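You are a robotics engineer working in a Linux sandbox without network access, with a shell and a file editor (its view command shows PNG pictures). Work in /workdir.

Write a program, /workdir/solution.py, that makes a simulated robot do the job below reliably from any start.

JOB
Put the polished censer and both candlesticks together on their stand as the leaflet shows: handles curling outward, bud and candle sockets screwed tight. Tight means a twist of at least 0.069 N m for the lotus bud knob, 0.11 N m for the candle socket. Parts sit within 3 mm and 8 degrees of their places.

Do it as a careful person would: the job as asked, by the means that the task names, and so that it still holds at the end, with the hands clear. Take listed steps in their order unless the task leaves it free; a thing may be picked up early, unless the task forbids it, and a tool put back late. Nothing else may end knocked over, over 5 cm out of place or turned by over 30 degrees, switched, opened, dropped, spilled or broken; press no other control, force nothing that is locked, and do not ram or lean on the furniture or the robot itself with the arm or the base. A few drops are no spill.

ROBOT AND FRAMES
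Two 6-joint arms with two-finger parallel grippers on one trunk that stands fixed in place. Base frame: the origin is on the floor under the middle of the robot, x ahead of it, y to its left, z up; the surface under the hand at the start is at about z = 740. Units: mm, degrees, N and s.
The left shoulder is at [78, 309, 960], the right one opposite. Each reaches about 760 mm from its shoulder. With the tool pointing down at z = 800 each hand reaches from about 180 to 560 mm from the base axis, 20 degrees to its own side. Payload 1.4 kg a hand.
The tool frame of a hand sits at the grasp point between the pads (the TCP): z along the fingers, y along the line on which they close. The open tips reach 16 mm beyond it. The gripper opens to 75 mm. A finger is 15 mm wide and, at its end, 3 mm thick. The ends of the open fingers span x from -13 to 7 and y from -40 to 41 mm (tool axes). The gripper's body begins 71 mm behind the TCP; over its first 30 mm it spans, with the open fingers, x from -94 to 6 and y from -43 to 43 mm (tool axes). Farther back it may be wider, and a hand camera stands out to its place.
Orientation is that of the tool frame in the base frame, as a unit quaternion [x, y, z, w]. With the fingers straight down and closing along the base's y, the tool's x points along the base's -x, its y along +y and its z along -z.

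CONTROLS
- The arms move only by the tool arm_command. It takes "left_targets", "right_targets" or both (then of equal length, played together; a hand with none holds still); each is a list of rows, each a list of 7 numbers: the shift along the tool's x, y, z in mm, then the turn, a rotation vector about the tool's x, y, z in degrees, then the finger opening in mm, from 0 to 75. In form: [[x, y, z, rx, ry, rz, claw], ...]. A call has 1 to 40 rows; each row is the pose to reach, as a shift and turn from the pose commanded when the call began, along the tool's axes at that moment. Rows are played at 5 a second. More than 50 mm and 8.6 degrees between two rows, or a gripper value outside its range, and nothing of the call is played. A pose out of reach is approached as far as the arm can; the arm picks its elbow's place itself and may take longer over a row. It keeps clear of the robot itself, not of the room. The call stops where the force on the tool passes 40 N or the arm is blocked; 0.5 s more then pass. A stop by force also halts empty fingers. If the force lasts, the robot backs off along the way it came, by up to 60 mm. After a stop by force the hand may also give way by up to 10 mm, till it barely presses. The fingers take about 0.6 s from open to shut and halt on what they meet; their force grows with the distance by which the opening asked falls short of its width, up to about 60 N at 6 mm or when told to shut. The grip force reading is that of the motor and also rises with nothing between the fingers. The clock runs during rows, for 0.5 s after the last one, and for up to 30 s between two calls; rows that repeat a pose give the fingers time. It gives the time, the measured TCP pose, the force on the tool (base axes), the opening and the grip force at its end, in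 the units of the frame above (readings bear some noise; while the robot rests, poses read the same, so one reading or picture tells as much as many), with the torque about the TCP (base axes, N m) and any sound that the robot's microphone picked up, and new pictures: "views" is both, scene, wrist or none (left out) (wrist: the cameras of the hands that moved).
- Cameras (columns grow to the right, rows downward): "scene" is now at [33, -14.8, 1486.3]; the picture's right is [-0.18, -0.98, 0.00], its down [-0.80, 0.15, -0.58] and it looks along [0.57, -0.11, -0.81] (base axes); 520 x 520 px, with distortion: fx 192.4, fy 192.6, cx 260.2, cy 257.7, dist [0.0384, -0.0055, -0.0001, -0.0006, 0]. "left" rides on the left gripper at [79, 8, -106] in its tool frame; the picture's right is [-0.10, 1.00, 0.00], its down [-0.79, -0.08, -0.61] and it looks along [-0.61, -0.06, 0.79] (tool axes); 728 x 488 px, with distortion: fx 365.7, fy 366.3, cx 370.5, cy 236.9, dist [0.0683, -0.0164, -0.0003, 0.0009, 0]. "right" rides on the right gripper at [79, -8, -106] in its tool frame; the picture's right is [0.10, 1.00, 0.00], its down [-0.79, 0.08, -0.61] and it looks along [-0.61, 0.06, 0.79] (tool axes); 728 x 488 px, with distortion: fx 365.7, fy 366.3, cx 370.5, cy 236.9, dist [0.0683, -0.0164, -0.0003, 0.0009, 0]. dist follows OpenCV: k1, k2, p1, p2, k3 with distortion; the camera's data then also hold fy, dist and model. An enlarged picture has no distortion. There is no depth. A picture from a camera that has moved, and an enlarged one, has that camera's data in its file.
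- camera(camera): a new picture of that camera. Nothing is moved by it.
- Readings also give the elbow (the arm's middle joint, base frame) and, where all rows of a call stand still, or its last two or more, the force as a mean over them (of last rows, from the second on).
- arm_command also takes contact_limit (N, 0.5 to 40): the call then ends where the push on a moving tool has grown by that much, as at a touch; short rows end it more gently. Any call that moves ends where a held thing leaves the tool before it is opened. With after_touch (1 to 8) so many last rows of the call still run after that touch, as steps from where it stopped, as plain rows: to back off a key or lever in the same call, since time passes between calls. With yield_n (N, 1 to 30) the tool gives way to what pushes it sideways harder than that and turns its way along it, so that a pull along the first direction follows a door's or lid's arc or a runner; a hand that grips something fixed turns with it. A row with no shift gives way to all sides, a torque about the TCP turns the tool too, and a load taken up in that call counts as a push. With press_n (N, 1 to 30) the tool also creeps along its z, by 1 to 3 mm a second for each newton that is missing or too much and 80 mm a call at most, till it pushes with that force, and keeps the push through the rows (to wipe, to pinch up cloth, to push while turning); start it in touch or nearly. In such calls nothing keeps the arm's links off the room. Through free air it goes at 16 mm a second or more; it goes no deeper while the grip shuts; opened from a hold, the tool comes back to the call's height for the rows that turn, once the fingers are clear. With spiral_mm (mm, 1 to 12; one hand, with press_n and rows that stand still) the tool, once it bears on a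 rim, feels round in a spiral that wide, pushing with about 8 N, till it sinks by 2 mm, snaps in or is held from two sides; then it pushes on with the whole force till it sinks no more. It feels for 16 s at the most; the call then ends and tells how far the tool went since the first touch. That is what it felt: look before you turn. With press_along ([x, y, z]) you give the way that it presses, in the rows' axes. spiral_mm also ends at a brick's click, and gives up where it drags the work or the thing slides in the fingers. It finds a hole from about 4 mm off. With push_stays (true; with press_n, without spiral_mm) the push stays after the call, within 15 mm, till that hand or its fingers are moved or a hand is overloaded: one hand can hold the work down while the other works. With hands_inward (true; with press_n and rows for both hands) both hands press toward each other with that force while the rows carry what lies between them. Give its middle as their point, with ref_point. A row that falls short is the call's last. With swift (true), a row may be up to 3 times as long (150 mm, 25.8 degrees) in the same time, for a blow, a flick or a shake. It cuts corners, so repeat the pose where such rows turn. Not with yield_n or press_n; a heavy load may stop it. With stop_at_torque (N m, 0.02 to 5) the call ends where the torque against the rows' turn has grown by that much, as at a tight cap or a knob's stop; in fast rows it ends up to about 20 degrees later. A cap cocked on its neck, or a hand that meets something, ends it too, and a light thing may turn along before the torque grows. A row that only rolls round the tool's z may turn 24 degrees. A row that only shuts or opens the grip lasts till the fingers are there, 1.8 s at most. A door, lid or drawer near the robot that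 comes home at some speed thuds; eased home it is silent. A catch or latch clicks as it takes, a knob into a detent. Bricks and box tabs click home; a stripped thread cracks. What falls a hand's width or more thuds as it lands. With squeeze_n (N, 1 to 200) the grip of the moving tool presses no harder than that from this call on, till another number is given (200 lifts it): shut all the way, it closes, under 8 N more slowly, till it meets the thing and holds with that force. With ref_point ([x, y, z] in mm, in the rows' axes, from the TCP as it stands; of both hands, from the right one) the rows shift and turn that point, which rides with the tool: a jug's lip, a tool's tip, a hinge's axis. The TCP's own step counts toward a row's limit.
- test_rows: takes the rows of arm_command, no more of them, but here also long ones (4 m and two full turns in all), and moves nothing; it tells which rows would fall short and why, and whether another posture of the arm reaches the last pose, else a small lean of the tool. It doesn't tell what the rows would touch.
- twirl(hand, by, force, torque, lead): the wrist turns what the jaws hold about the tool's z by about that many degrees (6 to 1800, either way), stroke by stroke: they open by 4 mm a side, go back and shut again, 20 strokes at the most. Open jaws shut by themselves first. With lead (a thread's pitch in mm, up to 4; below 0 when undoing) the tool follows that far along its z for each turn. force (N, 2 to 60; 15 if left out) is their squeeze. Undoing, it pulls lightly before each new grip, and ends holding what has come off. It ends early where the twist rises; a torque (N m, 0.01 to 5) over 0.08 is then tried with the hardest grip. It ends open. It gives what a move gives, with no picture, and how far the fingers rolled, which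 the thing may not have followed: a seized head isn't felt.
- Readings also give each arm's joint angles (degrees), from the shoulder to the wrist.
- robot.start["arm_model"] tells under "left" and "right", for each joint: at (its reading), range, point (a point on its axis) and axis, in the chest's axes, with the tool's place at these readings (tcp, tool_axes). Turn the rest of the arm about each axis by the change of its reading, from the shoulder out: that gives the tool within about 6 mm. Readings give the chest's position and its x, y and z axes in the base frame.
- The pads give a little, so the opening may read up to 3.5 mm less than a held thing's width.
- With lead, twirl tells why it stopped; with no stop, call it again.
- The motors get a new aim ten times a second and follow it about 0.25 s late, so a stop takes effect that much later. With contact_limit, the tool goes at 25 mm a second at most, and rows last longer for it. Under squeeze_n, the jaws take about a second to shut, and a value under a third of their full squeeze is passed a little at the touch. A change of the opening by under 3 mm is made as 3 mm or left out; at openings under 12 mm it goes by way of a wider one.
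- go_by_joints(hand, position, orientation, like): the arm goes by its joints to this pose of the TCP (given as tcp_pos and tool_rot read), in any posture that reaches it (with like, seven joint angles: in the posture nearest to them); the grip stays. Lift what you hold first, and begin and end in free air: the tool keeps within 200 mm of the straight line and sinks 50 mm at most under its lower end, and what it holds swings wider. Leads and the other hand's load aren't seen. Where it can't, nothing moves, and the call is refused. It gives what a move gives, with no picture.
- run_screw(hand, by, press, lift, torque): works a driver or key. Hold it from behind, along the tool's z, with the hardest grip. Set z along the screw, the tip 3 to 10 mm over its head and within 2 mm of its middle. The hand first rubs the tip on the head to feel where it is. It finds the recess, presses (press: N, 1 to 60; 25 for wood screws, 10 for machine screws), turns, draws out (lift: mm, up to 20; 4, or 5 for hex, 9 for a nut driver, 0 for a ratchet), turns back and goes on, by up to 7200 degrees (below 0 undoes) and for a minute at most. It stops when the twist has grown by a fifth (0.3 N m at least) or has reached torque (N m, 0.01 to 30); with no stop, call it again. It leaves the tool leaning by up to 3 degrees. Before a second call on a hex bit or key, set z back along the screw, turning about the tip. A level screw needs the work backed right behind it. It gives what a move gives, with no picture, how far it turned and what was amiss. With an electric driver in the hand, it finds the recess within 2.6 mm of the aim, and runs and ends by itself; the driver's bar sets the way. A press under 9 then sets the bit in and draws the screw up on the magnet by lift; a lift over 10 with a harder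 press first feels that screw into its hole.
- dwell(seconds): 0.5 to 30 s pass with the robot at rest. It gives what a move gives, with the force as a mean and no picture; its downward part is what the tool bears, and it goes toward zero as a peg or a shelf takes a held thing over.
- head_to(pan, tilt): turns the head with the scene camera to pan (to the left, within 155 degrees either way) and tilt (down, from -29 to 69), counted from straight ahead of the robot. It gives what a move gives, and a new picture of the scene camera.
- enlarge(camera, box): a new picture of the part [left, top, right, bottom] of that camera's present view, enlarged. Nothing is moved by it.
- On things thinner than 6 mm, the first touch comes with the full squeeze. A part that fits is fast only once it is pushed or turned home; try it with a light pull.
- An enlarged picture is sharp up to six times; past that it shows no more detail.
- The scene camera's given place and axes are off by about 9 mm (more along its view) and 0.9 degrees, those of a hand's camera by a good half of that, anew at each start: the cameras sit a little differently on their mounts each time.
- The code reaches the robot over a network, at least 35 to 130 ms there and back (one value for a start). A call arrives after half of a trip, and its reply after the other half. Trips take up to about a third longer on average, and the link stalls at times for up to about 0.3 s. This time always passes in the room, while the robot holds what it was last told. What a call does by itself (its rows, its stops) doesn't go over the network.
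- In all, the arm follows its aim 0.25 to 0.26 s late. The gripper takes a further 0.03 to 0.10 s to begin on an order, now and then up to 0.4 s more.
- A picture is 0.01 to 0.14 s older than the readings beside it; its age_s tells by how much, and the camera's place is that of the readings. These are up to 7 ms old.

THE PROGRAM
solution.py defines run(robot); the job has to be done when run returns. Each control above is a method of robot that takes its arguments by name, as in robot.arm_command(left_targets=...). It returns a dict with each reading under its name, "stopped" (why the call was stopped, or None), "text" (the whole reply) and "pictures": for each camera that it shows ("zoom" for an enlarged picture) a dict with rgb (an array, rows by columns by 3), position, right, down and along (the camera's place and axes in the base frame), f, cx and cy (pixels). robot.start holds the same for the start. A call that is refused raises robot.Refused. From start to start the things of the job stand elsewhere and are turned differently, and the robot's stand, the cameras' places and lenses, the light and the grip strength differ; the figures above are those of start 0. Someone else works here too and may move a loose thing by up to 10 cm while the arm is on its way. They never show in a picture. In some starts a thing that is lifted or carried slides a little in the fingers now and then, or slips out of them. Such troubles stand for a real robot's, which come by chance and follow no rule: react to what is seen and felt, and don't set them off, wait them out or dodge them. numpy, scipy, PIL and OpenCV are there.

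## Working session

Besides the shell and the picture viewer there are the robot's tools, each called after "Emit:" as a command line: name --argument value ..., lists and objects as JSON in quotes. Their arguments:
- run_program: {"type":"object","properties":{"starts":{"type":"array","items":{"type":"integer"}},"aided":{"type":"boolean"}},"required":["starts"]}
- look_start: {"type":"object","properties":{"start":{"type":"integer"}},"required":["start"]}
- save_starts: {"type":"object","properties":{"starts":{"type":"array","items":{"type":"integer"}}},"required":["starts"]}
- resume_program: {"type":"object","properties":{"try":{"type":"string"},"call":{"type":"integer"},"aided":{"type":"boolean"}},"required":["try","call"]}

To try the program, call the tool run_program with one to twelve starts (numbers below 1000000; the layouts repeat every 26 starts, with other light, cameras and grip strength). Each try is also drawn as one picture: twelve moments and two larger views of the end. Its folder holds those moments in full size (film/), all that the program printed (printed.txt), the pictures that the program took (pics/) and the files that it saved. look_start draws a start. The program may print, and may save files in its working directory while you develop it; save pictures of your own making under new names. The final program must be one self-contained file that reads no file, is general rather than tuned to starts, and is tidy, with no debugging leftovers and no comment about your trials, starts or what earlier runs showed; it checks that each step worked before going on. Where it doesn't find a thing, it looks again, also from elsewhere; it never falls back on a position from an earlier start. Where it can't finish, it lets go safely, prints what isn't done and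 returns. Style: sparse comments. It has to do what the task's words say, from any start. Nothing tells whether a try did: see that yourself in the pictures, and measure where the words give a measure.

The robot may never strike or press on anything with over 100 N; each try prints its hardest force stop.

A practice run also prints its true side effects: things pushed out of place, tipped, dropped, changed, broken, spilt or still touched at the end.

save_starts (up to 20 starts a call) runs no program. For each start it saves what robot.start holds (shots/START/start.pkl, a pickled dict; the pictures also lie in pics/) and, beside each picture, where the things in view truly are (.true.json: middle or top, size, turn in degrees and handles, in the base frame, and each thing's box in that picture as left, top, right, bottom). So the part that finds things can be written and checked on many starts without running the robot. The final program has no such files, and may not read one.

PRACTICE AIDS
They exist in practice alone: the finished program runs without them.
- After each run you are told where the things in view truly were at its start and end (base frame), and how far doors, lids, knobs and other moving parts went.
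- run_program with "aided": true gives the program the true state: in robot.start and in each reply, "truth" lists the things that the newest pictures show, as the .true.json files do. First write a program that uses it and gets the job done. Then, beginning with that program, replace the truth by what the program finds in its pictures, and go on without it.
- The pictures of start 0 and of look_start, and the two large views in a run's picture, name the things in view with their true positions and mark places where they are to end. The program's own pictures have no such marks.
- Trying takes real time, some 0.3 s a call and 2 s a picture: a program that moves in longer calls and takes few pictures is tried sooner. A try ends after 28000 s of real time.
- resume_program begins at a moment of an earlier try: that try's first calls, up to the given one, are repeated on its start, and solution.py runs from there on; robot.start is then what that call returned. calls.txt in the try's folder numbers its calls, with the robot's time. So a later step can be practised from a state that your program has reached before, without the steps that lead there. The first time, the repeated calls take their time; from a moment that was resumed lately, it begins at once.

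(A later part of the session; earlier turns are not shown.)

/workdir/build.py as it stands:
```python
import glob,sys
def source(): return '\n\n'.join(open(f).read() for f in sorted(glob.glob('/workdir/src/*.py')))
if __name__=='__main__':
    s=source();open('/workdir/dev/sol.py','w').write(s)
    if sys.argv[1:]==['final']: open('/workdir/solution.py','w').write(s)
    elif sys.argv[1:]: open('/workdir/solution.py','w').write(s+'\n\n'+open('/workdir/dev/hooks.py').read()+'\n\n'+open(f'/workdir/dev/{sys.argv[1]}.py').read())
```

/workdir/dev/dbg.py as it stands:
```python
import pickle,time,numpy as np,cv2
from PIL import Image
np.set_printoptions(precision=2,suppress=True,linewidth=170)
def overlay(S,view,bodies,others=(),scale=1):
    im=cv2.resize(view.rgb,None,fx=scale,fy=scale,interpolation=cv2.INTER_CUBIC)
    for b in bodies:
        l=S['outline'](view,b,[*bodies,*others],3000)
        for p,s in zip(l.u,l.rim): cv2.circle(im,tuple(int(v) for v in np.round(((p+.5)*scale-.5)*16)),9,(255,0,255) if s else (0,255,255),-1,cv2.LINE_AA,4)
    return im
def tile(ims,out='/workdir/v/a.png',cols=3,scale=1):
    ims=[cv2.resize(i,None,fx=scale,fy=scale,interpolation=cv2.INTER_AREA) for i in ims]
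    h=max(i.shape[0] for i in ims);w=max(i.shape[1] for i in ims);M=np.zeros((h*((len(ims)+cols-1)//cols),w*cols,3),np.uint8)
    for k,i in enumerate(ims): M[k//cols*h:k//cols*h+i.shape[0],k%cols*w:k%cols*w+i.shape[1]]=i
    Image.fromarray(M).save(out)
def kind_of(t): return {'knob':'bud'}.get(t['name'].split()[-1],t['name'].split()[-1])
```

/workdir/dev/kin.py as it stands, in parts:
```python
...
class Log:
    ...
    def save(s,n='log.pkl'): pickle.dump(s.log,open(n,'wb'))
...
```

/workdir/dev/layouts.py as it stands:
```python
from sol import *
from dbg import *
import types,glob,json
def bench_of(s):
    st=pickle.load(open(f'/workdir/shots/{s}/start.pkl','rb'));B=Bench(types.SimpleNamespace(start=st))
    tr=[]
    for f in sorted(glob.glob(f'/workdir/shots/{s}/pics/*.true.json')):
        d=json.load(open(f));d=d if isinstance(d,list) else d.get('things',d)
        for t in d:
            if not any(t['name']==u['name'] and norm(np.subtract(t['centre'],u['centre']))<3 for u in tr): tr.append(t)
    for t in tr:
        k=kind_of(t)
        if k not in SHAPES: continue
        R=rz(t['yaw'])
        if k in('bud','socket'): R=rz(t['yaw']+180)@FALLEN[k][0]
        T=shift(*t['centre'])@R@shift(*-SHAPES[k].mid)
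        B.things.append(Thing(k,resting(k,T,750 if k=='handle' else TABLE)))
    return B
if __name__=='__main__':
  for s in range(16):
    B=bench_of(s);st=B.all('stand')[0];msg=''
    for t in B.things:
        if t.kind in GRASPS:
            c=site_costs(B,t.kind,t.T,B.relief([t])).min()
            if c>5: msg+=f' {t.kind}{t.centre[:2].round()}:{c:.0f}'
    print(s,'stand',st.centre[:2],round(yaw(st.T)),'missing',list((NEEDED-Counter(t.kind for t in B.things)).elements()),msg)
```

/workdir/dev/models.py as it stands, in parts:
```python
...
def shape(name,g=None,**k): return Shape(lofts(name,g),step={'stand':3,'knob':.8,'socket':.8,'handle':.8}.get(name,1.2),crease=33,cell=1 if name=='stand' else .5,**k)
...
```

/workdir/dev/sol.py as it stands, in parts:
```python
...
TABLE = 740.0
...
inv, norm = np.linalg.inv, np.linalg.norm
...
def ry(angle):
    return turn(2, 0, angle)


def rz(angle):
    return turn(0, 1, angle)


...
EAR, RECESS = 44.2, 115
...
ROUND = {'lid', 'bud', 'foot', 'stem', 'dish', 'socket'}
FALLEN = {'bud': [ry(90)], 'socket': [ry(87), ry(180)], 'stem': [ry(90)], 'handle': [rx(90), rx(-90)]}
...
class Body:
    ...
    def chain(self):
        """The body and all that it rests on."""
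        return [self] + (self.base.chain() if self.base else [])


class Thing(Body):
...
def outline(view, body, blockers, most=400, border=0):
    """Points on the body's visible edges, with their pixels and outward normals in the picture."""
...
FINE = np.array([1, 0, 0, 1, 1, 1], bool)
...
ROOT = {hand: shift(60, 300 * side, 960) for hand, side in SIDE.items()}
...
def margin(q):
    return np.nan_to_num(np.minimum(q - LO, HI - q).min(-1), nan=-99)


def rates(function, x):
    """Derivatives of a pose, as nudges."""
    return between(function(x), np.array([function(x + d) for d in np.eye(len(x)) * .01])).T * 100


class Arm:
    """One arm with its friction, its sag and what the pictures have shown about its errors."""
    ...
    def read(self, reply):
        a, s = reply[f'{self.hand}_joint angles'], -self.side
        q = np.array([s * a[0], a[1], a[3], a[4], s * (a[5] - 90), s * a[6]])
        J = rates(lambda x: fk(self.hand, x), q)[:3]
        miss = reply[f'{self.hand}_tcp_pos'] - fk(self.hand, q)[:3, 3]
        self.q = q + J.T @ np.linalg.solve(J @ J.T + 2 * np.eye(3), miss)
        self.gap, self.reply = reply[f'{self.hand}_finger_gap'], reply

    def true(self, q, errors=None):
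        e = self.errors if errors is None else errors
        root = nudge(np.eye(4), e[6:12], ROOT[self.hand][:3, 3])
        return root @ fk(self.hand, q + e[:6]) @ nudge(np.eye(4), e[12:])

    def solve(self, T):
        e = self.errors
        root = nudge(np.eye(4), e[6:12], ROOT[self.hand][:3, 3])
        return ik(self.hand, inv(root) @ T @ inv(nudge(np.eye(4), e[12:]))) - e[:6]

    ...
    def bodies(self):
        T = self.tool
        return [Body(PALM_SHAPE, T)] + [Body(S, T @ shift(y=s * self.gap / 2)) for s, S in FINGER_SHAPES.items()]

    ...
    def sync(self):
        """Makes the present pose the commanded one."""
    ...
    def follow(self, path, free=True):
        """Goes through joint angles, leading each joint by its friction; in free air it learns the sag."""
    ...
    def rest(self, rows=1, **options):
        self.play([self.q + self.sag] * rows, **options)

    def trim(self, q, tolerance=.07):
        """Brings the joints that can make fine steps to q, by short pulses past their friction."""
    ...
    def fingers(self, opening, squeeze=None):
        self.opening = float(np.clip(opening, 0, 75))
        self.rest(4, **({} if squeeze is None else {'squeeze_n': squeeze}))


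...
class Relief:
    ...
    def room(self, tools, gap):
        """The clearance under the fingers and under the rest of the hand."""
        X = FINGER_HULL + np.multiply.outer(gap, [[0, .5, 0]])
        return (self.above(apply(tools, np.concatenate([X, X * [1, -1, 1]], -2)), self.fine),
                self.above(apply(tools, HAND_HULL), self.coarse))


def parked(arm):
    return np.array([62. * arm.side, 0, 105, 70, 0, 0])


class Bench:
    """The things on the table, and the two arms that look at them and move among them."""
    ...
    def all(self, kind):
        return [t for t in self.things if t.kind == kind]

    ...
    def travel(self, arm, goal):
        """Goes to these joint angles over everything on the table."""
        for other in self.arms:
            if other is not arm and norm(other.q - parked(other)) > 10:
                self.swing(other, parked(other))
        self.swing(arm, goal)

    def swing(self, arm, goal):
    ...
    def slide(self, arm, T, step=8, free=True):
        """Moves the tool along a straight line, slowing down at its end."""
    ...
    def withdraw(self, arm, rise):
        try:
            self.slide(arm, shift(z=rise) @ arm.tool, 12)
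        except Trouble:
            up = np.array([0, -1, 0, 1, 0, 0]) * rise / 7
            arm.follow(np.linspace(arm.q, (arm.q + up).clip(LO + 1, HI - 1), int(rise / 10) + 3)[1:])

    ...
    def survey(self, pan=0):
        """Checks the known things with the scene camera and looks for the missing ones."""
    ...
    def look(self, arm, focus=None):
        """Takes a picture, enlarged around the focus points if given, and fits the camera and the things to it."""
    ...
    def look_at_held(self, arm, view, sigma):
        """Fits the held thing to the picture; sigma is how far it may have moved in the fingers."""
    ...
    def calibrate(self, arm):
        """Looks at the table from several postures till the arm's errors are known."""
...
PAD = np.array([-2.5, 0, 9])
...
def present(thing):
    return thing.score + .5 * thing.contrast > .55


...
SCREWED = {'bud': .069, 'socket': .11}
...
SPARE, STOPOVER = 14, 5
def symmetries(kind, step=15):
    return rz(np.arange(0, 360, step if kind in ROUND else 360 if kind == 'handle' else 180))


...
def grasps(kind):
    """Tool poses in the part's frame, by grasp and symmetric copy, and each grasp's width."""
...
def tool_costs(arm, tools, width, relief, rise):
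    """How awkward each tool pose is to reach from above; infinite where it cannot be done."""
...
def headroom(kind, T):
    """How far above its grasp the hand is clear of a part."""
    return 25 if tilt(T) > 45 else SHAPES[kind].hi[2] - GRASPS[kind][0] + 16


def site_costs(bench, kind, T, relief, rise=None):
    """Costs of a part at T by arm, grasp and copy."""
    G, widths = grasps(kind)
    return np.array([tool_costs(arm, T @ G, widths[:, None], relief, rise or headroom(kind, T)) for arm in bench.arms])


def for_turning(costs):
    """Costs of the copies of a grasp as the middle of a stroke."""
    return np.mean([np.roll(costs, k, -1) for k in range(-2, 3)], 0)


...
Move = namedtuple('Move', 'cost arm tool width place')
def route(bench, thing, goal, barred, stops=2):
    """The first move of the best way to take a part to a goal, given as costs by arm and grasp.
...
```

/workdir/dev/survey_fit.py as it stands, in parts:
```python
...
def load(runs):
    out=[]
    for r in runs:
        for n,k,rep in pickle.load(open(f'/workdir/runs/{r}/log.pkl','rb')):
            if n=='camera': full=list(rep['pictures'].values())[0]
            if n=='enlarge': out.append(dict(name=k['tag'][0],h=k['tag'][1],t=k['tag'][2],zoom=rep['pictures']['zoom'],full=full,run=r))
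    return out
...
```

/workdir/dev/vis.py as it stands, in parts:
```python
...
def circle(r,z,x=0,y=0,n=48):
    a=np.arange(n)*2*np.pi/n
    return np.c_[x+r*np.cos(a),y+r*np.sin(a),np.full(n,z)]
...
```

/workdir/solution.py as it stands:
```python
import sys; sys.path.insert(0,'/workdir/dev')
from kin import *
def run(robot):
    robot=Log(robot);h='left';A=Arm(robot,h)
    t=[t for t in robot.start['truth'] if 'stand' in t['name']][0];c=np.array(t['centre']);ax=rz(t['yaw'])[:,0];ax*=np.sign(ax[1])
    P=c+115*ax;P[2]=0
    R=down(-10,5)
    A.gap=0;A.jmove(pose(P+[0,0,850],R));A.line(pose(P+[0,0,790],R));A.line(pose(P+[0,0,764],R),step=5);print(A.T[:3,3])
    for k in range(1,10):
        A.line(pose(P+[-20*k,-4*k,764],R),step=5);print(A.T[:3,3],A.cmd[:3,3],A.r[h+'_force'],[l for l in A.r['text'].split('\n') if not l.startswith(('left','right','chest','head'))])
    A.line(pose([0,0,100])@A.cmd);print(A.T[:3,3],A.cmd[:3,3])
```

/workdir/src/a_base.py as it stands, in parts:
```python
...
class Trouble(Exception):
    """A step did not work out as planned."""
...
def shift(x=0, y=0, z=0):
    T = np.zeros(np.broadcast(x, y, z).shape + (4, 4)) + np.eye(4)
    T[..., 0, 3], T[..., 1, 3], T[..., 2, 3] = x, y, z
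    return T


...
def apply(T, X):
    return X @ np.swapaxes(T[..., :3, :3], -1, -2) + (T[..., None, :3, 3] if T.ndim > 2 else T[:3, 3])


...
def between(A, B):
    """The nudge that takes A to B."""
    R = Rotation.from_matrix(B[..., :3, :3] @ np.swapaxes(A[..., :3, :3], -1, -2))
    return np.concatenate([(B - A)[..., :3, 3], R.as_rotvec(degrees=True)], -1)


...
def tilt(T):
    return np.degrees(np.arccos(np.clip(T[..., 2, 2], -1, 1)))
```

```bash
cd /workdir
cat > src/g_job.py <<'E'
# ---------------------------------------------------------------- handling parts

def pick(bench, thing, move):
    arm, kind = move.arm, thing.kind
    rise = headroom(kind, thing.T)
    arm.opening = min(move.width + SPARE, 75)
    bench.travel(arm, arm.solve(shift(z=rise) @ thing.T @ move.tool))
    for height in (14, 0, None):
        view = bench.look(arm)
        if not (view.trusted and present(thing)):
            raise Lost(f'the {kind} is not where it was')
        if height is not None:
            bench.slide(arm, shift(z=height) @ thing.T @ move.tool)
    arm.fingers(0, 200)
    note('picked', kind, between(thing.T @ move.tool, arm.tool), arm.gap, move.width)
    if not -5 < arm.gap - move.width < 3:
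        raise Lost(f'the {kind} is not between the fingers')
    pad = apply(inv(move.tool) @ inv(thing.T) @ arm.tool, PAD) - PAD
    arm.held, arm.grip, thing.base = thing, shift(-pad[0], 0, -pad[2]) @ inv(move.tool), None
    arm.empty_sag = arm.sag
    bench.withdraw(arm, 25)
    bench.withdraw(arm, 15)
    check_held(bench, arm, bench.look(arm), (1.5, .4, 1.5, 1, 4, 1))


def check_held(bench, arm, view, sigma):
    if arm.gap < 2 or not bench.look_at_held(arm, view, sigma):
        raise Lost(f'the {arm.held.kind} has left the fingers')


def release(bench, arm, rise):
    thing = arm.held
    arm.sag = arm.empty_sag
    arm.rest(2)
    arm.held = None
    arm.fingers(arm.gap + SPARE)
    bench.withdraw(arm, rise)
    return thing


def best_turn(bench, arm, T, rise, turning=False):
    """The symmetric copy of the held part's goal pose that suits the arm best."""
    thing = arm.held
    poses = T @ symmetries(thing.kind)
    costs = tool_costs(arm, poses @ inv(arm.grip), arm.gap, bench.relief(), rise)
    costs = for_turning(costs) if turning else costs
    if np.isinf(costs.min()):
        raise Trouble(f'the {thing.kind} cannot be put there as it is held')
    return poses[costs.argmin()]


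def line_up(arm, T):
    """Joint angles that bring the held part's foot to T with the elbow as it is."""
    q, movable = arm.q.copy(), [0, 1, 3, 4, 5]
    weight = np.array([10, 10, 10, 1, 1, 1])
    for _ in range(3):
        J = rates(lambda x: arm.true(x) @ arm.grip, q)[:, movable]
        q[movable] += np.linalg.lstsq(J * weight[:, None], between(arm.true(q) @ arm.grip, T) * weight, rcond=None)[0]
    return q


def insert(bench, arm, seat):
    """Brings the held part over its seat, lines it up and lowers it till it sits."""
    thing, base, depth = arm.held, seat.base, seat.depth
    place = inv(base.T) @ best_turn(bench, arm, base.T @ seat.T, depth + 25, thing.kind in SCREWED)

    def goal(height):
        return shift(z=height) @ base.T @ place

    def measure(focus=None):
        view = bench.look(arm, focus)
        if focus is None and not (view.trusted and present(base)):
            raise Lost(f'the {base.kind} is not where it was')
        check_held(bench, arm, view, (.6, .3, .6, .5, 2, .5))

    bench.travel(arm, arm.solve(goal(depth + 25) @ inv(arm.grip)))
    measure()
    for attempt in range(5):
        bench.slide(arm, goal(depth + 5) @ inv(arm.grip), 5)
        for _ in range(3):
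            measure()
            q = line_up(arm, goal(depth))
            note('over', between(goal(depth), arm.tool @ arm.grip), q - arm.q)
            far = abs(q - arm.q)[FINE].max() > .3
            arm.trim(q)
            if not far:
                break
        note('trimmed', line_up(arm, goal(depth)) - arm.q)
        keep = np.where(FINE, arm.q, np.nan)
        entry = [np.where(FINE, keep, line_up(arm, goal(depth - d))) for d in (-2, 0, 2, 4)]
        arm.follow(entry, free=False)
        miss = between(goal(depth), arm.tool @ arm.grip)
        note('entry', miss)
        if thing.kind in SCREWED:
            break
        if miss[2] < -1.5:
            bench.slide(arm, goal(-4) @ inv(arm.grip), 4, free=False)
            miss = between(goal(0), arm.tool @ arm.grip)
            note('seated', miss)
            if miss[2] < 2.5:
                break
        bench.slide(arm, goal(depth + 20) @ inv(arm.grip))
    else:
        raise Trouble(f'the {thing.kind} does not go in')
    thing.T, thing.base = goal(0), base


class Lost(Trouble):
    """A thing is not where it is thought to be."""


Seat = namedtuple('Seat', 'base T depth')
STEPS = [('plinth', 'stand', [shift(z=19)], 6), ('bowl', 'plinth', [shift(z=15)], 7), ('lid', 'bowl', [shift(z=62.8)], 6),
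         ('bud', 'lid', [shift(z=27.4)], 9.2), ('handle', 'bowl', [rz(a) @ shift(EAR, 0, 41.3) for a in (0, 180)], 12),
         ('foot', 'stand', [shift(x, 0, 19) for x in (-RECESS, RECESS)], 6), ('stem', 'foot', [shift(z=33.3)], 75.2),
         ('dish', 'foot', [shift(z=88.3)], 20.2), ('socket', 'foot', [shift(z=98.3)], 10.2)]


def seated(thing):
    return thing.chain()[-1].kind == 'stand'


def open_seats(bench, kind):
    _, base_kind, places, depth = next(step for step in STEPS if step[0] == kind)
    return [Seat(base, T, depth) for base in bench.all(base_kind) if seated(base) for T in places
            if not any(t.base is base and norm((t.T - base.T @ T)[:3, 3]) < 15 for t in bench.all(kind))]


def seat_costs(bench, kind, seat):
    costs = site_costs(bench, kind, seat.base.T @ seat.T, bench.relief(), seat.depth + 25)
    return 2 * (for_turning(costs) if kind in SCREWED else costs).min(-1)


def set_down(bench, arm, place):
    thing, relief = arm.held, bench.relief()
    about = thing.shape.mid
    spins = symmetries(thing.kind)
    leans = np.arange(-15, 16, 5) if thing.kind in ROUND & set(FALLEN) and tilt(place) < 45 else np.zeros(1)
    tools = place @ spins[:, None] @ inv(arm.grip) @ shift(*PAD) @ ry(leans) @ shift(*-PAD)
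    lowest = apply(tools @ arm.grip, thing.shape.corners)[..., 2].min(-1)
    tools = shift(z=TABLE - lowest) @ tools
    costs = tool_costs(arm, tools, arm.gap, relief, 25) + .3 * (leans / 5) ** 2
    if np.isinf(costs.min()):
        raise Trouble(f'the {thing.kind} cannot be set down as it is held')
    i, j = np.unravel_index(costs.argmin(), costs.shape)
    bench.travel(arm, arm.solve(shift(z=25) @ tools[i, j]))
    bench.look(arm)
    bench.slide(arm, shift(z=-3) @ tools[i, j], 4, free=False)
    note('set down', between(tools[i, j], arm.tool), leans[j])
    thing.T = shift(*(arm.tool @ arm.grip - tools[i, j] @ arm.grip)[:2, 3]) @ place @ spins[i]
    release(bench, arm, headroom(thing.kind, thing.T))


def near_stand(bench):
    stand = bench.all('stand')[0]

    def barred(kind, X):
        return (abs(apply(inv(stand.T), X)[:2]) < np.array([155, 48]) + (110 if kind == 'foot' else 60)).all()
    return barred


def bring(bench, kind):
    """Takes a part of this kind one move nearer to its seat; returns the arm if it now holds the part there."""
    options = []
    for seat in open_seats(bench, kind):
        goal = seat_costs(bench, kind, seat)
        options += [(route(bench, t, goal, near_stand(bench), 0), t, seat, goal) for t in bench.all(kind) if not seated(t)]
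    if not options:
        raise Lost(f'no {kind} is to be seen')
    if min(move.cost for move, *_ in options) > STOPOVER + 2:
        options = [(route(bench, t, goal, near_stand(bench)), t, seat, goal) for _, t, seat, goal in options]
    move, thing, seat, _ = min(options, key=lambda option: option[0].cost)
    if np.isinf(move.cost):
        raise Trouble(f'the {kind} is out of reach')
    note('bring', kind, move.arm.hand, move.cost, thing.centre, None if move.place is None else move.place[:3, 3])
    pick(bench, thing, move)
    if move.place is not None:
        set_down(bench, move.arm, move.place)
        return None
    insert(bench, move.arm, seat)
    return move.arm
E
cat > dev/hooks.py <<'E'
# ---- dev hooks
import sys,pickle,time,os
sys.path.insert(0,'/workdir/dev')
from PIL import Image
np.set_printoptions(precision=2,suppress=True,linewidth=200)
class _Rec:
    def __init__(s,robot): s._r=robot;s.start=robot.start;s.Refused=robot.Refused;s.n=0;s.last=robot.start;s.truth=robot.start.get('truth');s.t=0
    def __getattr__(s,name):
        def f(**k):
            r=getattr(s._r,name)(**k);s.n+=1;s.last=r;s.t=r.get('time',s.t)
            if r.get('truth'): s.truth=r['truth']
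            for l in r['text'].split('\n'):
                if any(w in l.lower() for w in('sound','heard','click','thud','crack','short','slid')): note('TEXT',l[:200])
            return r
        return f
_R=None;_log=open('log.txt','w',buffering=1)
def note(*a):
    print(f'[{_R.n} {_R.t:.0f}s]',*[f'{x:.2f}' if isinstance(x,float) else x for x in a],file=_log)
def _kind(t): return {'knob':'bud'}.get(t['name'].split()[-1],t['name'].split()[-1])
def truth_of(kind): return [(t['centre'],t['yaw'],t['tilt']) for t in _R.truth or () if _kind(t)==kind]
def _overlay(view,bodies,others,name):
    im=view.rgb.copy()
    for b in bodies:
        l=outline(view,b,[*bodies,*others],1500)
        for p in l.u[::2]: cv2.circle(im,tuple(int(v) for v in np.round(p*16)),7,(255,0,255),-1,cv2.LINE_AA,4)
    Image.fromarray(im).save(name,quality=90)
_look=Bench.look
def _look2(self,arm,focus=None):
    T0=arm.tool;v=_look(self,arm,focus);seen=[t for t in self.things if t.seen>0 and t is not arm.held and t.kind!='leaflet']
    note('look',arm.hand,v.trusted,'d',between(T0,arm.tool).round(1),' '.join(f'{t.kind[:4]}{t.score:.2f}/{t.contrast:.1f}' for t in seen if t.seen>150))
    _overlay(v,seen,arm.bodies()+([arm.held] if arm.held else []),f'o{_R.n:04d}.jpg')
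    return v
Bench.look=_look2
_held=Bench.look_at_held
def _held2(self,arm,view,sigma):
    g=arm.grip;ok=_held(self,arm,view,sigma);t=arm.held
    note('held',t.kind,f'{t.score:.2f}/{t.contrast:.1f} seen {t.seen:.0f} gap {arm.gap} d',between(g,arm.grip).round(2),'sag',arm.sag)
    _overlay(view,[x for x in self.things if x.seen>0 and x.kind!='leaflet'],arm.bodies(),f'o{_R.n:04d}.jpg')
    return ok
Bench.look_at_held=_held2
def record(robot):
    global _R
    _R=_Rec(robot);return _R
def save_state(bench,name):
    ts=bench.things
    d=dict(n=_R.n,things=[(t.kind,t.T,ts.index(t.base) if t.base else None,{k:v for k,v in vars(t).items() if k in('tight',)}) for t in ts],
           arms=[{k:(ts.index(v) if isinstance(v,Thing) else v) for k,v in vars(a).items() if k not in('robot','reply')} for a in bench.arms],
           bench={k:v for k,v in vars(bench).items() if k not in('robot','things','arms')})
    pickle.dump(d,open(f'state_{name}.pkl','wb'));note('STATE',name)
def load_state(robot,path):
    d=pickle.load(open(path,'rb'));_R.n=d['n'];b=Bench.__new__(Bench);vars(b).update(d['bench']);b.robot=robot
    b.things=[Thing(k,T) for k,T,_,_ in d['things']]
    for t,(_,_,i,x) in zip(b.things,d['things']): t.base=None if i is None else b.things[i];vars(t).update(x)
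    b.arms=[]
    for x in d['arms']:
        a=Arm.__new__(Arm);vars(a).update(x);a.robot=robot;a.held=None if a.held is None else b.things[a.held];b.arms.append(a)
    return b
E
cat > dev/x1.py <<'E'
def run(robot):
    robot=record(robot);B=Bench(robot)
    for a in B.arms: B.swing(a,parked(a));a.sync()
    v=B.survey();_overlay(v,B.things,[],'survey.jpg');note([t.kind for t in B.things])
    for a in B.arms: B.calibrate(a);note(a.hand,a.errors,a.sag)
    save_state(B,'cal')
    for kind in('plinth','bowl','lid','foot','stem','dish'):
        arm=None
        while arm is None: arm=bring(B,kind)
        t=release(B,arm,headroom(kind,np.eye(4)));B.look(arm);note('DONE',kind,t.score,t.centre,truth_of(kind))
        save_state(B,kind)
E
python build.py x1
```

```text
(no output)
```

Emit:
run_program --starts '[14]' --aided true

```text
start 14: the program crashed; ended at 163 s after 134 calls; force stops 0; side effects: br plinth is still touched; picture: runs/022_start14/film.png
truly, at the start (base frame, mm): altar stand middle [435.0, 0.0, 752.0], turned -90.0 degrees; censer plinth middle [315.0, 187.0, 751.0], turned -118.0 degrees; censer bowl middle [319.0, -317.0, 774.0], turned 103.0 degrees; censer lid middle [309.0, -20.0, 758.0], turned 90.0 degrees; censer handle middle [476.0, 372.0, 779.0], turned 3.0 degrees; candlestick foot middle [568.0, 75.0, 794.0], turned -42.0 degrees; candlestick stem middle [343.0, 403.0, 767.0], turned -77.0 degrees; wax dish middle [583.0, 345.0, 746.0], turned -66.0 degrees; censer handle middle [479.0, 316.0, 779.0], turned 3.0 degrees; candlestick foot middle [492.0, -247.0, 794.0], turned -56.0 degrees; candlestick stem middle [534.0, -65.0, 767.0], turned -85.0 degrees; wax dish middle [569.0, -147.0, 746.0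], turned -91.0 degrees; lotus bud knob middle [426.0, -342.0, 750.0], turned -39.0 degrees; candle socket middle [393.0, 245.0, 751.0], turned 142.0 degrees; candle socket middle [688.0, -282.0, 751.0], turned -168.0 degrees; handle block middle [468.0, 344.0, 751.0], turned -87.0 degrees
truly, at the end (base frame, mm): altar stand middle [435.0, 0.0, 752.0], turned -90.0 degrees; censer plinth middle [435.0, -1.0, 794.0], turned -90.0 degrees; censer bowl middle [319.0, -317.0, 774.0], turned 103.0 degrees; censer lid middle [309.0, -20.0, 758.0], turned 90.0 degrees; candlestick foot middle [568.0, 75.0, 794.0], turned -42.0 degrees; candlestick stem middle [343.0, 403.0, 767.0], turned -77.0 degrees; candlestick foot middle [492.0, -247.0, 794.0], turned -56.0 degrees; candlestick stem middle [534.0, -65.0, 767.0], turned -85.0 degrees; wax dish middle [569.0, -147.0, 746.0], turned -91.0 degrees; lotus bud knob middle [426.0, -342.0, 750.0], turned -39.0 degrees; candle socket middle [688.0, -282.0, 751.0], turned -168.0 degrees; censer leaflet middle [786.0, 58.0, 873.0], turned -95.0 degrees
Traceback (most recent call last):
  File "solution.py", line 1391, in run
    while arm is None: arm=bring(B,kind)
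                           ~~~~~^^^^^^^^
  File "solution.py", line 1320, in bring
    insert(bench, move.arm, seat)
    ~~~~~~^^^^^^^^^^^^^^^^^^^^^^^
  File "solution.py", line 1244, in insert
    raise Trouble(f'the {thing.kind} does not go in')
<run_path>.Trouble: the plinth does not go in
```

```bash
cd /workdir/runs/022_start14; cut -c1-230 log.txt | head -70; wc -l ../../solution.py
```

```text
[13 10s] ['leaflet', 'block', 'stand', 'handle', 'handle', 'socket', 'dish', 'foot', 'dish', 'stem', 'foot', 'bud', 'socket', 'stem', 'bowl', 'plinth', 'lid']
[16 17s] look left True d [16.8 -6.6  2.4 -1.2 -7.1  0.5] bloc0.65/1.0 stan0.83/0.6 hand0.59/0.6 dish0.64/0.7 foot0.71/1.0 dish0.68/0.6 stem0.65/0.9 sock0.69/1.0 bowl0.48/0.7 plin0.71/0.8 lid0.74/1.0
[18 21s] look left True d [ 0.5  0.5 -0.3  0.3 -0.  -0.2] bloc0.84/1.0 stan0.78/0.7 hand0.54/0.9 foot0.71/1.0 dish0.71/0.8 stem0.68/0.8 sock0.62/0.8 plin0.60/0.7 lid0.71/1.0
[20 24s] look left True d [-2.2 -0.8 -1.1 -0.2  0.3  0.2] bloc0.63/1.0 stan0.75/0.9 hand0.63/0.9 hand0.61/0.9 dish0.43/0.3 foot0.73/1.0 dish0.53/0.7 foot0.86/1.0 sock0.71/0.9 plin0.70/0.8 lid0.76/1.0
[22 27s] look left True d [-0.3 -0.4 -0.6  0.1 -0.  -0.3] stan0.82/0.5 foot0.72/0.9 dish0.58/0.7 foot0.68/1.0
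[22 27s] left [ -0.5    0.02  -0.72  -6.44  -1.78  -0.8  -11.33   5.98   5.18   0.75   0.18  -0.11   0.45  -0.25   0.33  -0.02   0.14   0.15] [ 0.01 -0.16 -0.15 -0.33  0.03  0.23]
[26 36s] look right True d [26.1 -8.2  3.4 -2.   1.7  1.9] stan0.85/0.4 foot0.73/0.9 bowl0.67/0.6 lid0.71/1.0
[28 39s] look right True d [-1.   1.3  0.  -0.2  0.3  0.2] stan0.82/0.3 dish0.72/0.7 foot0.79/0.6 lid0.81/1.0
[30 43s] look right True d [ 0.5 -1.  -1.3 -0.5  0.  -0.1] bloc0.68/1.0 stan0.75/0.9 foot0.79/0.9 sock0.60/0.5 plin0.72/0.9 lid0.77/1.0
[32 46s] look right True d [-0.7  0.3 -0.7 -0.2  0.1  0.2] bloc0.73/0.5 stan0.80/0.6 foot0.72/1.0 dish0.73/0.7 stem0.75/0.9 sock0.48/0.6 stem0.74/0.8 plin0.65/0.6 lid0.81/1.0
[32 46s] right [ 0.28  0.48  0.3   2.46  0.4  -1.74 33.76  1.22  3.28 -0.21 -0.32  0.05  0.4   0.21  0.37  0.07  0.16 -0.15] [-0.07 -0.15 -0.2  -0.18 -0.09 -0.37]
[32 46s] STATE cal
[32 46s] bring plinth left 0.48 [337.51 190.41 751.02] None
[35 55s] look left True d [ 1.4  1.3  0.2 -0.1 -0.2  0.3] bloc0.79/0.5 stan0.68/0.7 foot0.74/1.0 sock0.73/1.0 plin0.70/0.8 lid0.74/1.0
[37 57s] look left True d [-0.3 -0.3  0.1 -0.1  0.1 -0.1] bloc0.78/0.5 stan0.72/0.6 foot0.80/1.0 sock0.73/1.0 plin0.73/0.8 lid0.71/1.0
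[39 58s] look left True d [-0.2 -0.5 -0.   0.1 -0.  -0.1] bloc0.78/0.4 stan0.66/0.7 sock0.75/1.0 plin0.78/0.8 lid0.70/0.9
[40 60s] picked plinth [-0.02 -1.11 -0.21 -0.17  0.15 -0.16] 65.60 66
[43 63s] look left True d [-0.2  0.2  0.2 -0.   0.1 -0.1] bloc0.79/0.6 stan0.80/0.8 foot0.75/0.9 sock0.74/1.0 lid0.77/1.0
[43 63s] held plinth 0.70/0.8 seen 1963 gap 65.6 d [-0.55 -0.02  0.21  0.04 -0.45  0.04] sag [ 0.13 -0.27 -0.48  0.15  0.17  0.23]
[45 67s] look left True d [-0.3  1.2 -1.9  0.1  0.1  0. ] stan0.70/0.7 dish0.71/0.7
[45 67s] held plinth 0.65/0.7 seen 1960 gap 65.6 d [ 0.38  0.05 -0.24 -0.05  0.41  0.08] sag [-0.07 -0.5  -0.29 -0.09 -0.06 -0.02]
[47 69s] look left True d [ 0.5 -0.4  0.2 -0.  -0.1  0. ] stan0.72/0.6 dish0.68/0.8 stem0.76/0.8
[47 69s] held plinth 0.65/0.5 seen 1961 gap 65.6 d [ 0.03 -0.01 -0.04  0.04  0.09 -0.03] sag [-0.07 -0.5   0.02 -0.5  -0.06 -0.02]
[47 69s] over [ 0.65  0.09  5.53  0.02  0.35 -0.13] [-0.14  0.66  0.   -0.35 -0.26 -0.25]
[54 76s] look left True d [-0.6 -0.4  0.2  0.1  0.  -0. ] stan0.60/0.6 dish0.63/0.7 stem0.76/0.8
[54 76s] held plinth 0.65/0.6 seen 1957 gap 65.6 d [-0.    0.02 -0.02  0.02 -0.   -0.01] sag [-0.07 -0.5   0.02 -0.5  -0.06 -0.02]
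[54 76s] over [-1.95 -1.63  3.63  0.41  0.13  0.21] [ 0.37  0.44  0.   -0.5   0.37  0.51]
[59 81s] look left True d [-0.1 -0.2  0.1  0.   0.  -0. ] stan0.61/0.7 dish0.67/0.8 stem0.79/0.8
[59 81s] held plinth 0.65/0.5 seen 1964 gap 65.6 d [-0.02 -0.03  0.01  0.03 -0.01 -0.02] sag [-0.07 -0.5   0.02 -0.5  -0.06 -0.02]
[59 81s] over [ 0.55 -1.09  3.33  0.02  0.04 -0.04] [ 0.05  0.39  0.   -0.06 -0.01  0.  ]
[65 88s] trimmed [ 0.04  0.19  0.   -0.52 -0.    0.01]
[66 90s] entry [-2.51  0.99 -0.94  0.44  0.57 -0.06]
[69 92s] look left True d [0.4 0.2 0.2 0.  0.  0.1] stan0.61/0.8 dish0.68/0.8 stem0.75/0.8
[69 92s] held plinth 0.64/0.5 seen 1960 gap 65.6 d [-0.02  0.01  0.03  0.   -0.05  0.05] sag [-0.07 -1.36  0.05 -0.68 -0.06 -0.02]
[69 92s] over [-0.44 -0.35  6.87  0.03  0.04 -0.01] [ 0.05  0.83  0.   -0.63  0.01  0.03]
[76 99s] look left True d [-0.1  0.  -0.2  0.   0.   0. ] stan0.59/0.8 dish0.68/0.8
[76 99s] held plinth 0.65/0.5 seen 1963 gap 65.6 d [-0.04 -0.    0.04  0.02 -0.01 -0.01] sag [-0.07 -1.36  0.05 -0.68 -0.06 -0.02]
[76 99s] over [ 1.21 -1.14  6.62 -0.18 -0.37  0.01] [ 0.04  0.78  0.   -0.22  0.08  0.03]
[82 106s] trimmed [ 0.09  0.69  0.   -0.04 -0.1   0.03]
[83 108s] entry [ 1.98 -3.27  4.67 -0.55 -0.54 -0.11]
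[86 111s] look left True d [ 0.3  0.1 -0.3 -0.1 -0.   0. ] stan0.72/0.7 dish0.72/0.7
[86 111s] held plinth 0.66/0.5 seen 1961 gap 65.6 d [ 0.07  0.   -0.08 -0.07  0.03  0.01] sag [-0.07 -0.54 -0.75  0.09 -0.06 -0.02]
[86 111s] over [ 2.82 -2.39 14.39 -0.77 -0.73 -0.42] [-0.07  1.69  0.   -0.37 -0.28 -0.44]
[93 118s] look left True d [-0.2 -0.1 -0.1  0.  -0.  -0. ] stan0.73/0.7 dish0.71/0.7
[93 118s] held plinth 0.66/0.5 seen 1961 gap 65.6 d [ 0.03  0.01 -0.03 -0.04  0.02 -0.  ] sag [-0.07 -0.54 -0.75  0.09 -0.06 -0.02]
[93 118s] over [ 2.23 -2.85 14.09 -0.55 -0.93 -0.15] [ 0.13  1.66  0.   -0.43  0.11 -0.04]
[100 125s] look left True d [-0.1 -0.2 -0.  -0.   0.  -0. ] stan0.75/0.7 dish0.71/0.7
[100 125s] held plinth 0.67/0.5 seen 1962 gap 65.6 d [ 0.05  0.03 -0.04 -0.04  0.08 -0.01] sag [-0.07 -0.54 -0.75  0.09 -0.06 -0.02]
[100 125s] over [ 5.08 -5.45 14.53 -1.14 -1.44 -0.13] [ 0.1   1.66  0.    0.36 -0.05  0.  ]
[106 132s] trimmed [ 0.06  1.67  0.    0.12 -0.07  0.01]
[107 134s] entry [-0.26 -1.63  2.01 -0.03  0.06 -0.14]
[110 137s] look left True d [ 0.3  0.2  0.1 -0.  -0.   0.1] stan0.72/0.6 dish0.71/0.7
[110 137s] held plinth 0.66/0.5 seen 1962 gap 65.6 d [-0.03 -0.04  0.01  0.   -0.05 -0.01] sag [-0.07 -0.99 -0.73 -0.01 -0.06 -0.02]
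[110 137s] over [ 1.36 -2.17 11.2  -0.36 -0.5  -0.08] [ 0.09  1.32  0.   -0.44  0.01  0.  ]
[116 143s] look left True d [-0.2 -0.  -0.1  0.   0.  -0. ] stan0.73/0.7 dish0.72/0.7
[116 143s] held plinth 0.66/0.6 seen 1962 gap 65.6 d [-0.01 -0.   -0.01  0.01 -0.    0.02] sag [-0.07 -0.99 -0.73 -0.01 -0.06 -0.02]
[116 143s] over [ 2.99 -3.5  11.57 -0.64 -0.88 -0.12] [ 0.1   1.34  0.   -0.01  0.02 -0.01]
[118 145s] trimmed [ 0.03  1.36  0.    0.01  0.01 -0.01]
[119 147s] entry [ 0.69 -1.54  4.27 -0.04 -0.09 -0.09]
[122 150s] look left True d [ 0.1  0.1  0.1 -0.1 -0.   0. ] stan0.72/0.6 dish0.72/0.7
[122 150s] held plinth 0.65/0.5 seen 1963 gap 65.6 d [ 0.02  0.01 -0.02 -0.   -0.    0.02] sag [-0.07 -1.   -0.45 -0.5  -0.06 -0.02]
[122 150s] over [ 1.16 -2.08 14.02 -0.24 -0.39 -0.13] [ 0.1   1.66  0.   -0.71  0.03 -0.04]
[126 153s] look left True d [-0.2 -0.1 -0.2  0.   0.  -0. ] stan0.73/0.7 dish0.70/0.7
[126 153s] held plinth 0.65/0.5 seen 1962 gap 65.6 d [-0.02  0.02  0.02 -0.01 -0.01 -0.01] sag [-0.07 -1.   -0.45 -0.5  -0.06 -0.02]
[126 153s] over [ 2.79 -3.33 13.79 -0.54 -0.77 -0.13] [ 0.1   1.61  0.   -0.25  0.02 -0.04]
[132 161s] trimmed [ 0.06  1.66  0.    0.22 -0.   -0.04]
[133 162s] entry [ 2.98 -3.32  4.65 -0.27 -0.41 -0.12]
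1393 ../../solution.py
```

```bash
cd /workdir/runs; for r in 017_start3 018_start3 019_start3 020_start9; do echo "== $r"; tail -n +3 $r/solution.py | cut -c1-220 | head -40; done; head -c 2500 017_start3/printed.txt
```

```text
== 017_start3
def run(robot):
    robot=Log(robot);h='right';A=Arm(robot,h)
    T=pose([480,-60,900],down(20,12));A.jmove(T);q0=ik(h,T)
    def go(q,tag,n=1,**k):
        robot.tag=(tag,q.copy());A.play([fk(h,q)]*n,**k)
    go(q0,'rest');go(q0,'rest');go(q0,'rest')
    n0=int(os.getcwd().split('start')[-1])
    if n0==3:
        for s in list(range(1,25))+list(range(23,-25,-1)): go(q0+.1*s,'all')
    if n0==9:
        for j in(0,1,2,3):
            A.play([fk(h,q0-3*np.eye(6)[j])]*2);go(q0,'rest')
            for s in range(1,12): go(q0+.08*s*np.eye(6)[j],j)
    if n0==10:
        rng=np.random.default_rng(0);band=np.array([.3,1.25,.8,.5,.55,.6])
        for k in range(24):
            q=q0+rng.normal(0,.5,6);m=k%3
            amp=[[1.6,-1.4,1.2,-1.1,1,-.9,.8,-.7,.5,-.3,0],np.repeat([1.6,-1.4,1.2,-1.1,1,-.9,.8,-.6,.3,0],2),np.repeat([1.8,-1.5,1.25,-1.1,1,-.9,.8,-.6,0],3)][m]
            robot.tag=('dither',q,m);A.play([fk(h,q+a*band) for a in amp])
    if n0==14:
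        for k in range(12):
            v=[1,3,10,30][k%4]
            A.play([fk(h,q0-np.array([1,3,3,2,2,2])*(1 if k%8<4 else -1))]*2)
            robot.tag=('ramp',q0,v);A.play([fk(h,q0-np.array([1,3,3,2,2,2])*(1 if k%8<4 else -1)*(1-(i+1)/v)) for i in range(v)])
            go(q0,'rest');go(q0,'rest',10)
    robot.save()
== 018_start3
def run(robot):
    robot=Log(robot);h='right';A=Arm(robot,h)
    T=pose([420,-60,840],down(20,12));A.jmove(pose([0,0,60])@T);A.jmove(T);q0=ik(h,T);print(q0)
    def go(q,tag,n=1,**k):
        robot.tag=(tag,q.copy());A.play([fk(h,q)]*n,**k)
    go(q0,'rest');go(q0,'rest');go(q0,'rest')
    n0=int(os.getcwd().split('start')[-1])
    for s in list(range(1,25))+list(range(23,-25,-1)): go(q0+.1*s,'all')
    for j in range(3):
        for s in list(range(1,30))+list(range(29,-1,-1)):
            go(ik(h,pose(np.eye(3)[j]*s*[.5,.5,1][j])@T),'xyz')
    rng=np.random.default_rng(0);band=np.array([.3,1.25,.8,.5,.55,.6])*[1,1,-1,1,1,1]
    for k in range(36):
        q=q0+rng.normal(0,.5,6);m=k%3
        amp=[[1,-1.4,1.4,-1.3,1.2,-1.1,1,-.9,.8,-.7,.5,-.3,0],np.repeat([1,-1.4,1.2,-1.1,1,-.9,.8,-.6,.3,0],2),np.repeat([1.5,-1.5,1.25,-1.1,1,-.9,.8,-.6,0],3)][m]
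        robot.tag=('dither',q,m);A.play([fk(h,q+a*band) for a in amp])
    for k in range(24):
        v=[4,10][k//12]
        robot.tag=None;A.play([pose([0,0,40])@T]*2)
        robot.tag=('ramp',q0,v);A.play([pose([0,0,40*(1-(i+1)/v)])@T for i in range(v)])
    robot.save()
== 019_start3
def run(robot):
    robot=Log(robot);h='right';A=Arm(robot,h)
    T=pose([420,-60,840],down(20,12));A.jmove(pose([0,0,60])@T);A.jmove(T);q0=ik(h,T)
    n0=int(os.getcwd().split('start')[-1]);rng=np.random.default_rng(n0)
    band=np.array([.3,1.2,.7,.5,.55,.55])
    for k in range(210):
        q=joints(h,A.r);m=k%3
        mask=np.array([0,0,0,1,1,0]) if n0==3 else np.array([[1,1,0,0,0,1],[1,0,1,0,0,1]][k//3%2])
        s=np.where(abs(q-q0)>1.5,np.sign(q0-q),rng.choice([-1,1],6))*mask;d=rng.uniform(0,1,6)
        if m==0: rows=[q+s*(band+d-.2)]*2+[q+s*d]
        if m==1: d=d-.5;rows=[q-s*(band+.8)]*2+[q+s*(band+d)]*3+[q+s*d]
        if m==2: d=d*1.2;rows=[q+s*(band+d-.2),q]
        robot.tag=(m,q,s,d);A.play([fk(h,x) for x in [q]+rows])
    robot.save()
== 020_start9
def run(robot):
    robot=Log(robot);h='left';A=Arm(robot,h)
    t=[t for t in robot.start['truth'] if 'stand' in t['name']][0];c=np.array(t['centre']);ax=rz(t['yaw'])[:,0];ax*=np.sign(ax[1])
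    P=c+115*ax;P[2]=0;R=down(180-75,5)
    R=down(-10,15)
    A.gap=0;A.jmove(pose(P+[0,0,850],R));A.line(pose(P+[0,0,790],R));A.line(pose(P+[0,0,755],R),step=5,views='wrist');print(A.T[:3,3])
    for k in range(1,9):
        A.line(pose(P+[-22*k,-6*k,755],R),step=5);print(A.T[:3,3],A.r[h+'_force'])
    A.line(pose([0,0,100])@A.cmd,views='both')
```

```bash
cd /workdir/dev; cat > t_fr.py <<'E'
from sol import *
from dbg import *
import types
log=pickle.load(open('../runs/018_start3/log.pkl','rb'))
A=Arm(types.SimpleNamespace(start=log[0][2]),'right');rows=[]
for n,k,r in log[1:]:
    A.read(r)
    if k['tag']: rows.append((k['tag'],A.q.copy()))
q0=rows[0][0][1];print(q0)
D=np.array([np.r_[t[1]-q0,q-q0] for t,q in rows if t[0] in('rest','all')])
print(D[:,0].round(1).tolist())
for j in range(6): print(j,' '.join(f'{v:.2f}' for v in D[:,6+j]))
for m in range(3):
    E=np.array([q-t[1] for t,q in rows if t[0]=='dither' and t[2]==m]);print('dither',m,E.mean(0),E.std(0))
for v in 4,10:
    E=np.array([q-t[1] for t,q in rows if t[0]=='ramp' and t[2]==v]);print('ramp',v,E.mean(0),E.std(0))
E
OPENBLAS_NUM_THREADS=1 python t_fr.py
```

```text
[33.43 39.18 83.15 45.98  2.77 13.15]
[0.0, 0.0, 0.0, 0.1, 0.2, 0.3, 0.4, 0.5, 0.6, 0.7, 0.8, 0.9, 1.0, 1.1, 1.2, 1.3, 1.4, 1.5, 1.6, 1.7, 1.8, 1.9, 2.0, 2.1, 2.2, 2.3, 2.4, 2.3, 2.2, 2.1, 2.0, 1.9, 1.8, 1.7, 1.6, 1.5, 1.4, 1.3, 1.2, 1.1, 1.0, 0.9, 0.8, 0.7, 0.6, 0.5, 0.4, 0.3, 0.2, 0.1, 0.0, -0.1, -0.2, -0.3, -0.4, -0.5, -0.6, -0.7, -0.8, -0.9, -1.0, -1.1, -1.2, -1.3, -1.4, -1.5, -1.6, -1.7, -1.8, -1.9, -2.0, -2.1, -2.2, -2.3, -2.4]
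0 -0.01 -0.01 -0.00 0.03 0.15 0.18 0.26 0.31 0.36 0.44 0.50 0.50 0.59 0.63 0.84 0.90 1.07 1.07 1.27 1.35 1.45 1.54 1.55 1.75 1.76 2.04 2.03 2.06 1.98 1.87 1.82 1.85 1.79 1.76 1.72 1.73 1.64 1.47 1.39 1.38 1.31 1.24 1.15 0.99 0.97 0.86 0.83 0.52 0.53 0.46 0.39 0.24 0.00 -0.24 -0.23 -0.33 -0.48 -0.50 -0.50 -0.52 -0.57 -0.62 -0.92 -1.04 -1.11 -1.14 -1.31 -1.36 -1.48 -1.55 -1.64 -1.75 -1.82 -2.01 -2.02
1 -0.87 -0.86 -0.85 -0.82 -0.80 -0.79 -0.67 -0.65 -0.68 -0.64 -0.60 -0.28 -0.27 -0.21 -0.11 -0.13 0.43 0.45 0.42 0.41 0.84 0.83 0.80 0.87 0.86 1.09 1.29 1.32 1.30 1.35 1.32 1.35 1.35 1.31 1.32 1.32 1.34 1.32 1.30 1.29 1.32 1.29 1.27 1.32 1.29 1.22 1.22 1.23 1.23 1.17 1.16 1.20 1.16 1.15 1.12 1.09 1.07 1.02 0.91 0.75 0.73 0.72 0.17 0.15 0.12 0.12 -0.02 -0.08 -0.08 -0.11 -0.18 -0.33 -0.47 -0.71 -0.75
2 -0.74 -0.74 -0.73 -0.75 0.04 0.04 0.04 0.05 0.49 0.47 0.72 0.77 0.77 0.74 0.74 1.33 1.35 1.34 1.37 1.43 1.45 1.46 2.24 2.18 2.22 2.17 2.23 2.19 2.23 2.24 2.23 2.18 2.08 2.07 2.06 2.05 2.02 1.47 1.50 1.36 1.15 1.13 1.09 0.83 0.77 0.77 0.77 0.74 0.43 0.46 0.43 0.36 0.37 0.37 -0.06 -0.08 -0.08 -0.05 -0.26 -0.47 -0.50 -0.74 -0.77 -1.22 -1.23 -1.24 -1.27 -1.21 -1.22 -1.27 -1.64 -1.67 -1.65 -1.73 -1.72
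3 0.82 0.81 0.81 0.74 0.42 0.41 0.50 0.49 0.55 0.57 0.50 0.53 0.53 0.52 0.62 0.62 1.20 1.19 1.23 1.20 1.50 1.51 1.51 1.67 1.62 1.75 2.11 2.25 2.21 2.19 2.09 2.13 2.13 1.83 1.82 1.81 1.77 1.83 1.77 1.73 1.71 1.01 0.98 0.99 0.99 0.64 0.63 0.60 0.59 0.34 0.32 0.34 0.31 0.22 0.20 -0.00 0.01 -0.19 -0.29 -0.37 -0.35 -0.38 -1.03 -0.98 -0.97 -0.98 -1.09 -1.16 -1.16 -1.19 -1.18 -1.27 -1.49 -1.85 -1.87
4 -0.58 -0.58 -0.58 -0.55 -0.46 -0.37 -0.16 -0.08 0.04 0.24 0.32 0.32 0.32 0.31 0.54 0.52 0.83 0.83 0.93 0.94 1.14 1.24 1.24 1.34 1.34 1.85 1.85 1.94 1.83 1.83 1.85 1.84 1.83 1.84 1.81 1.81 1.74 1.73 1.63 1.63 1.52 1.34 1.34 1.22 1.13 0.94 0.85 0.65 0.61 0.54 0.52 0.55 0.12 0.04 0.03 -0.17 -0.25 -0.28 -0.28 -0.27 -0.45 -0.37 -0.67 -0.86 -0.87 -0.87 -1.18 -1.29 -1.39 -1.36 -1.36 -1.36 -1.47 -1.77 -1.77
5 -0.24 -0.24 -0.24 -0.25 -0.25 -0.24 -0.15 0.06 0.15 0.35 0.36 0.36 0.36 0.66 0.65 0.76 1.05 1.06 1.05 1.05 1.35 1.55 1.55 1.55 1.55 1.95 2.05 2.05 2.05 2.05 2.05 2.05 2.05 2.05 2.06 1.86 1.85 1.75 1.45 1.45 1.46 1.15 1.15 1.16 1.15 0.75 0.75 0.65 0.66 0.45 0.46 0.35 0.06 0.05 0.05 -0.25 -0.35 -0.44 -0.64 -0.55 -0.55 -0.55 -0.74 -1.05 -1.05 -1.05 -1.34 -1.34 -1.34 -1.55 -1.55 -1.65 -1.85 -1.85 -1.85
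dither 0 [ 0.02  0.14  0.23 -0.1   0.04 -0.04] [0.16 0.5  0.25 0.17 0.18 0.15]
dither 1 [-0.05 -0.02  0.31 -0.08 -0.07 -0.05] [0.08 0.21 0.21 0.2  0.08 0.1 ]
dither 2 [-0.01  0.09  0.34 -0.17  0.    0.01] [0.06 0.16 0.22 0.1  0.07 0.07]
ramp 4 [-0.01 -1.26 -0.69  1.03  0.03  0.19] [0.04 0.05 0.17 0.18 0.01 0.05]
ramp 10 [-0.01 -1.2  -0.75  0.77  0.03  0.15] [0.03 0.02 0.22 0.1  0.01 0.  ]
```

```bash
cd /workdir; cat >> dev/hooks.py <<'E'
_play=Arm.play;_pl=open('plays.pkl','wb')
def _play2(self,aims,**k):
    q0,a0=self.q,self.aim
    try: _play(self,aims,**k)
    finally:
        pickle.dump(dict(n=_R.n,hand=self.hand,q0=q0,a0=a0,aims=np.array(aims),q=self.q,held=self.held and self.held.kind,grip=self.grip,by=[sys._getframe(i).f_code.co_name for i in(1,2,3)],tag=getattr(self,'tag',None),force=self.reply[self.hand+'_force'],torque=self.reply[self.hand+'_torque'],gap=self.gap),_pl);_pl.flush()
Arm.play=_play2
E
cat > dev/x2.py <<'E'
def run(robot):
    robot=record(robot);B=Bench(robot);rng=np.random.default_rng(int(os.getcwd().split('start')[-1]))
    for a in B.arms: B.swing(a,parked(a));a.sync()
    v=B.survey()
    for a in B.arms: B.calibrate(a)
    def wander(a,n):
        for i in range(n):
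            while 1:
                az=rng.uniform(-50,10)*a.side
                T=shift(*ROOT[a.hand][:2,3])@rz(az)@shift(rng.uniform(300,520),0,rng.uniform(930,950) if a.held else rng.uniform(890,910))@rz(rng.uniform(-90,90))@ry(180-rng.uniform(0,35))
                if min(margin(a.solve(shift(z=z)@T)) for z in(0,30))>5 and a.solve(T)[2]>45 and min(B.relief().room(T,75))>40: break
            B.travel(a,a.solve(shift(z=25)@T));B.slide(a,T,5)
            for s in(1,-1,-1,1):
                a.tag='ramp';a.follow(a.q+s*rng.choice([-1,1],6)*1.5*(1-np.linspace(1,0,7)[1:,None]**1.6));a.tag=None
    for a in B.arms:
        wander(a,8)
    for kind in('bowl','foot'):
        opts=[(site_costs(B,kind,t.T,B.relief([t])),t) for t in B.all(kind)];c,t=min(opts,key=lambda o:o[0].min())
        i,g,k=np.unravel_index(c.argmin(),c.shape);G,w=grasps(kind);T0=t.T;a=B.arms[i]
        pick(B,t,Move(0,a,G[g,k],w[g],None));wander(a,5);set_down(B,a,T0)
E
python build.py x2
```

```text
(no output)
```

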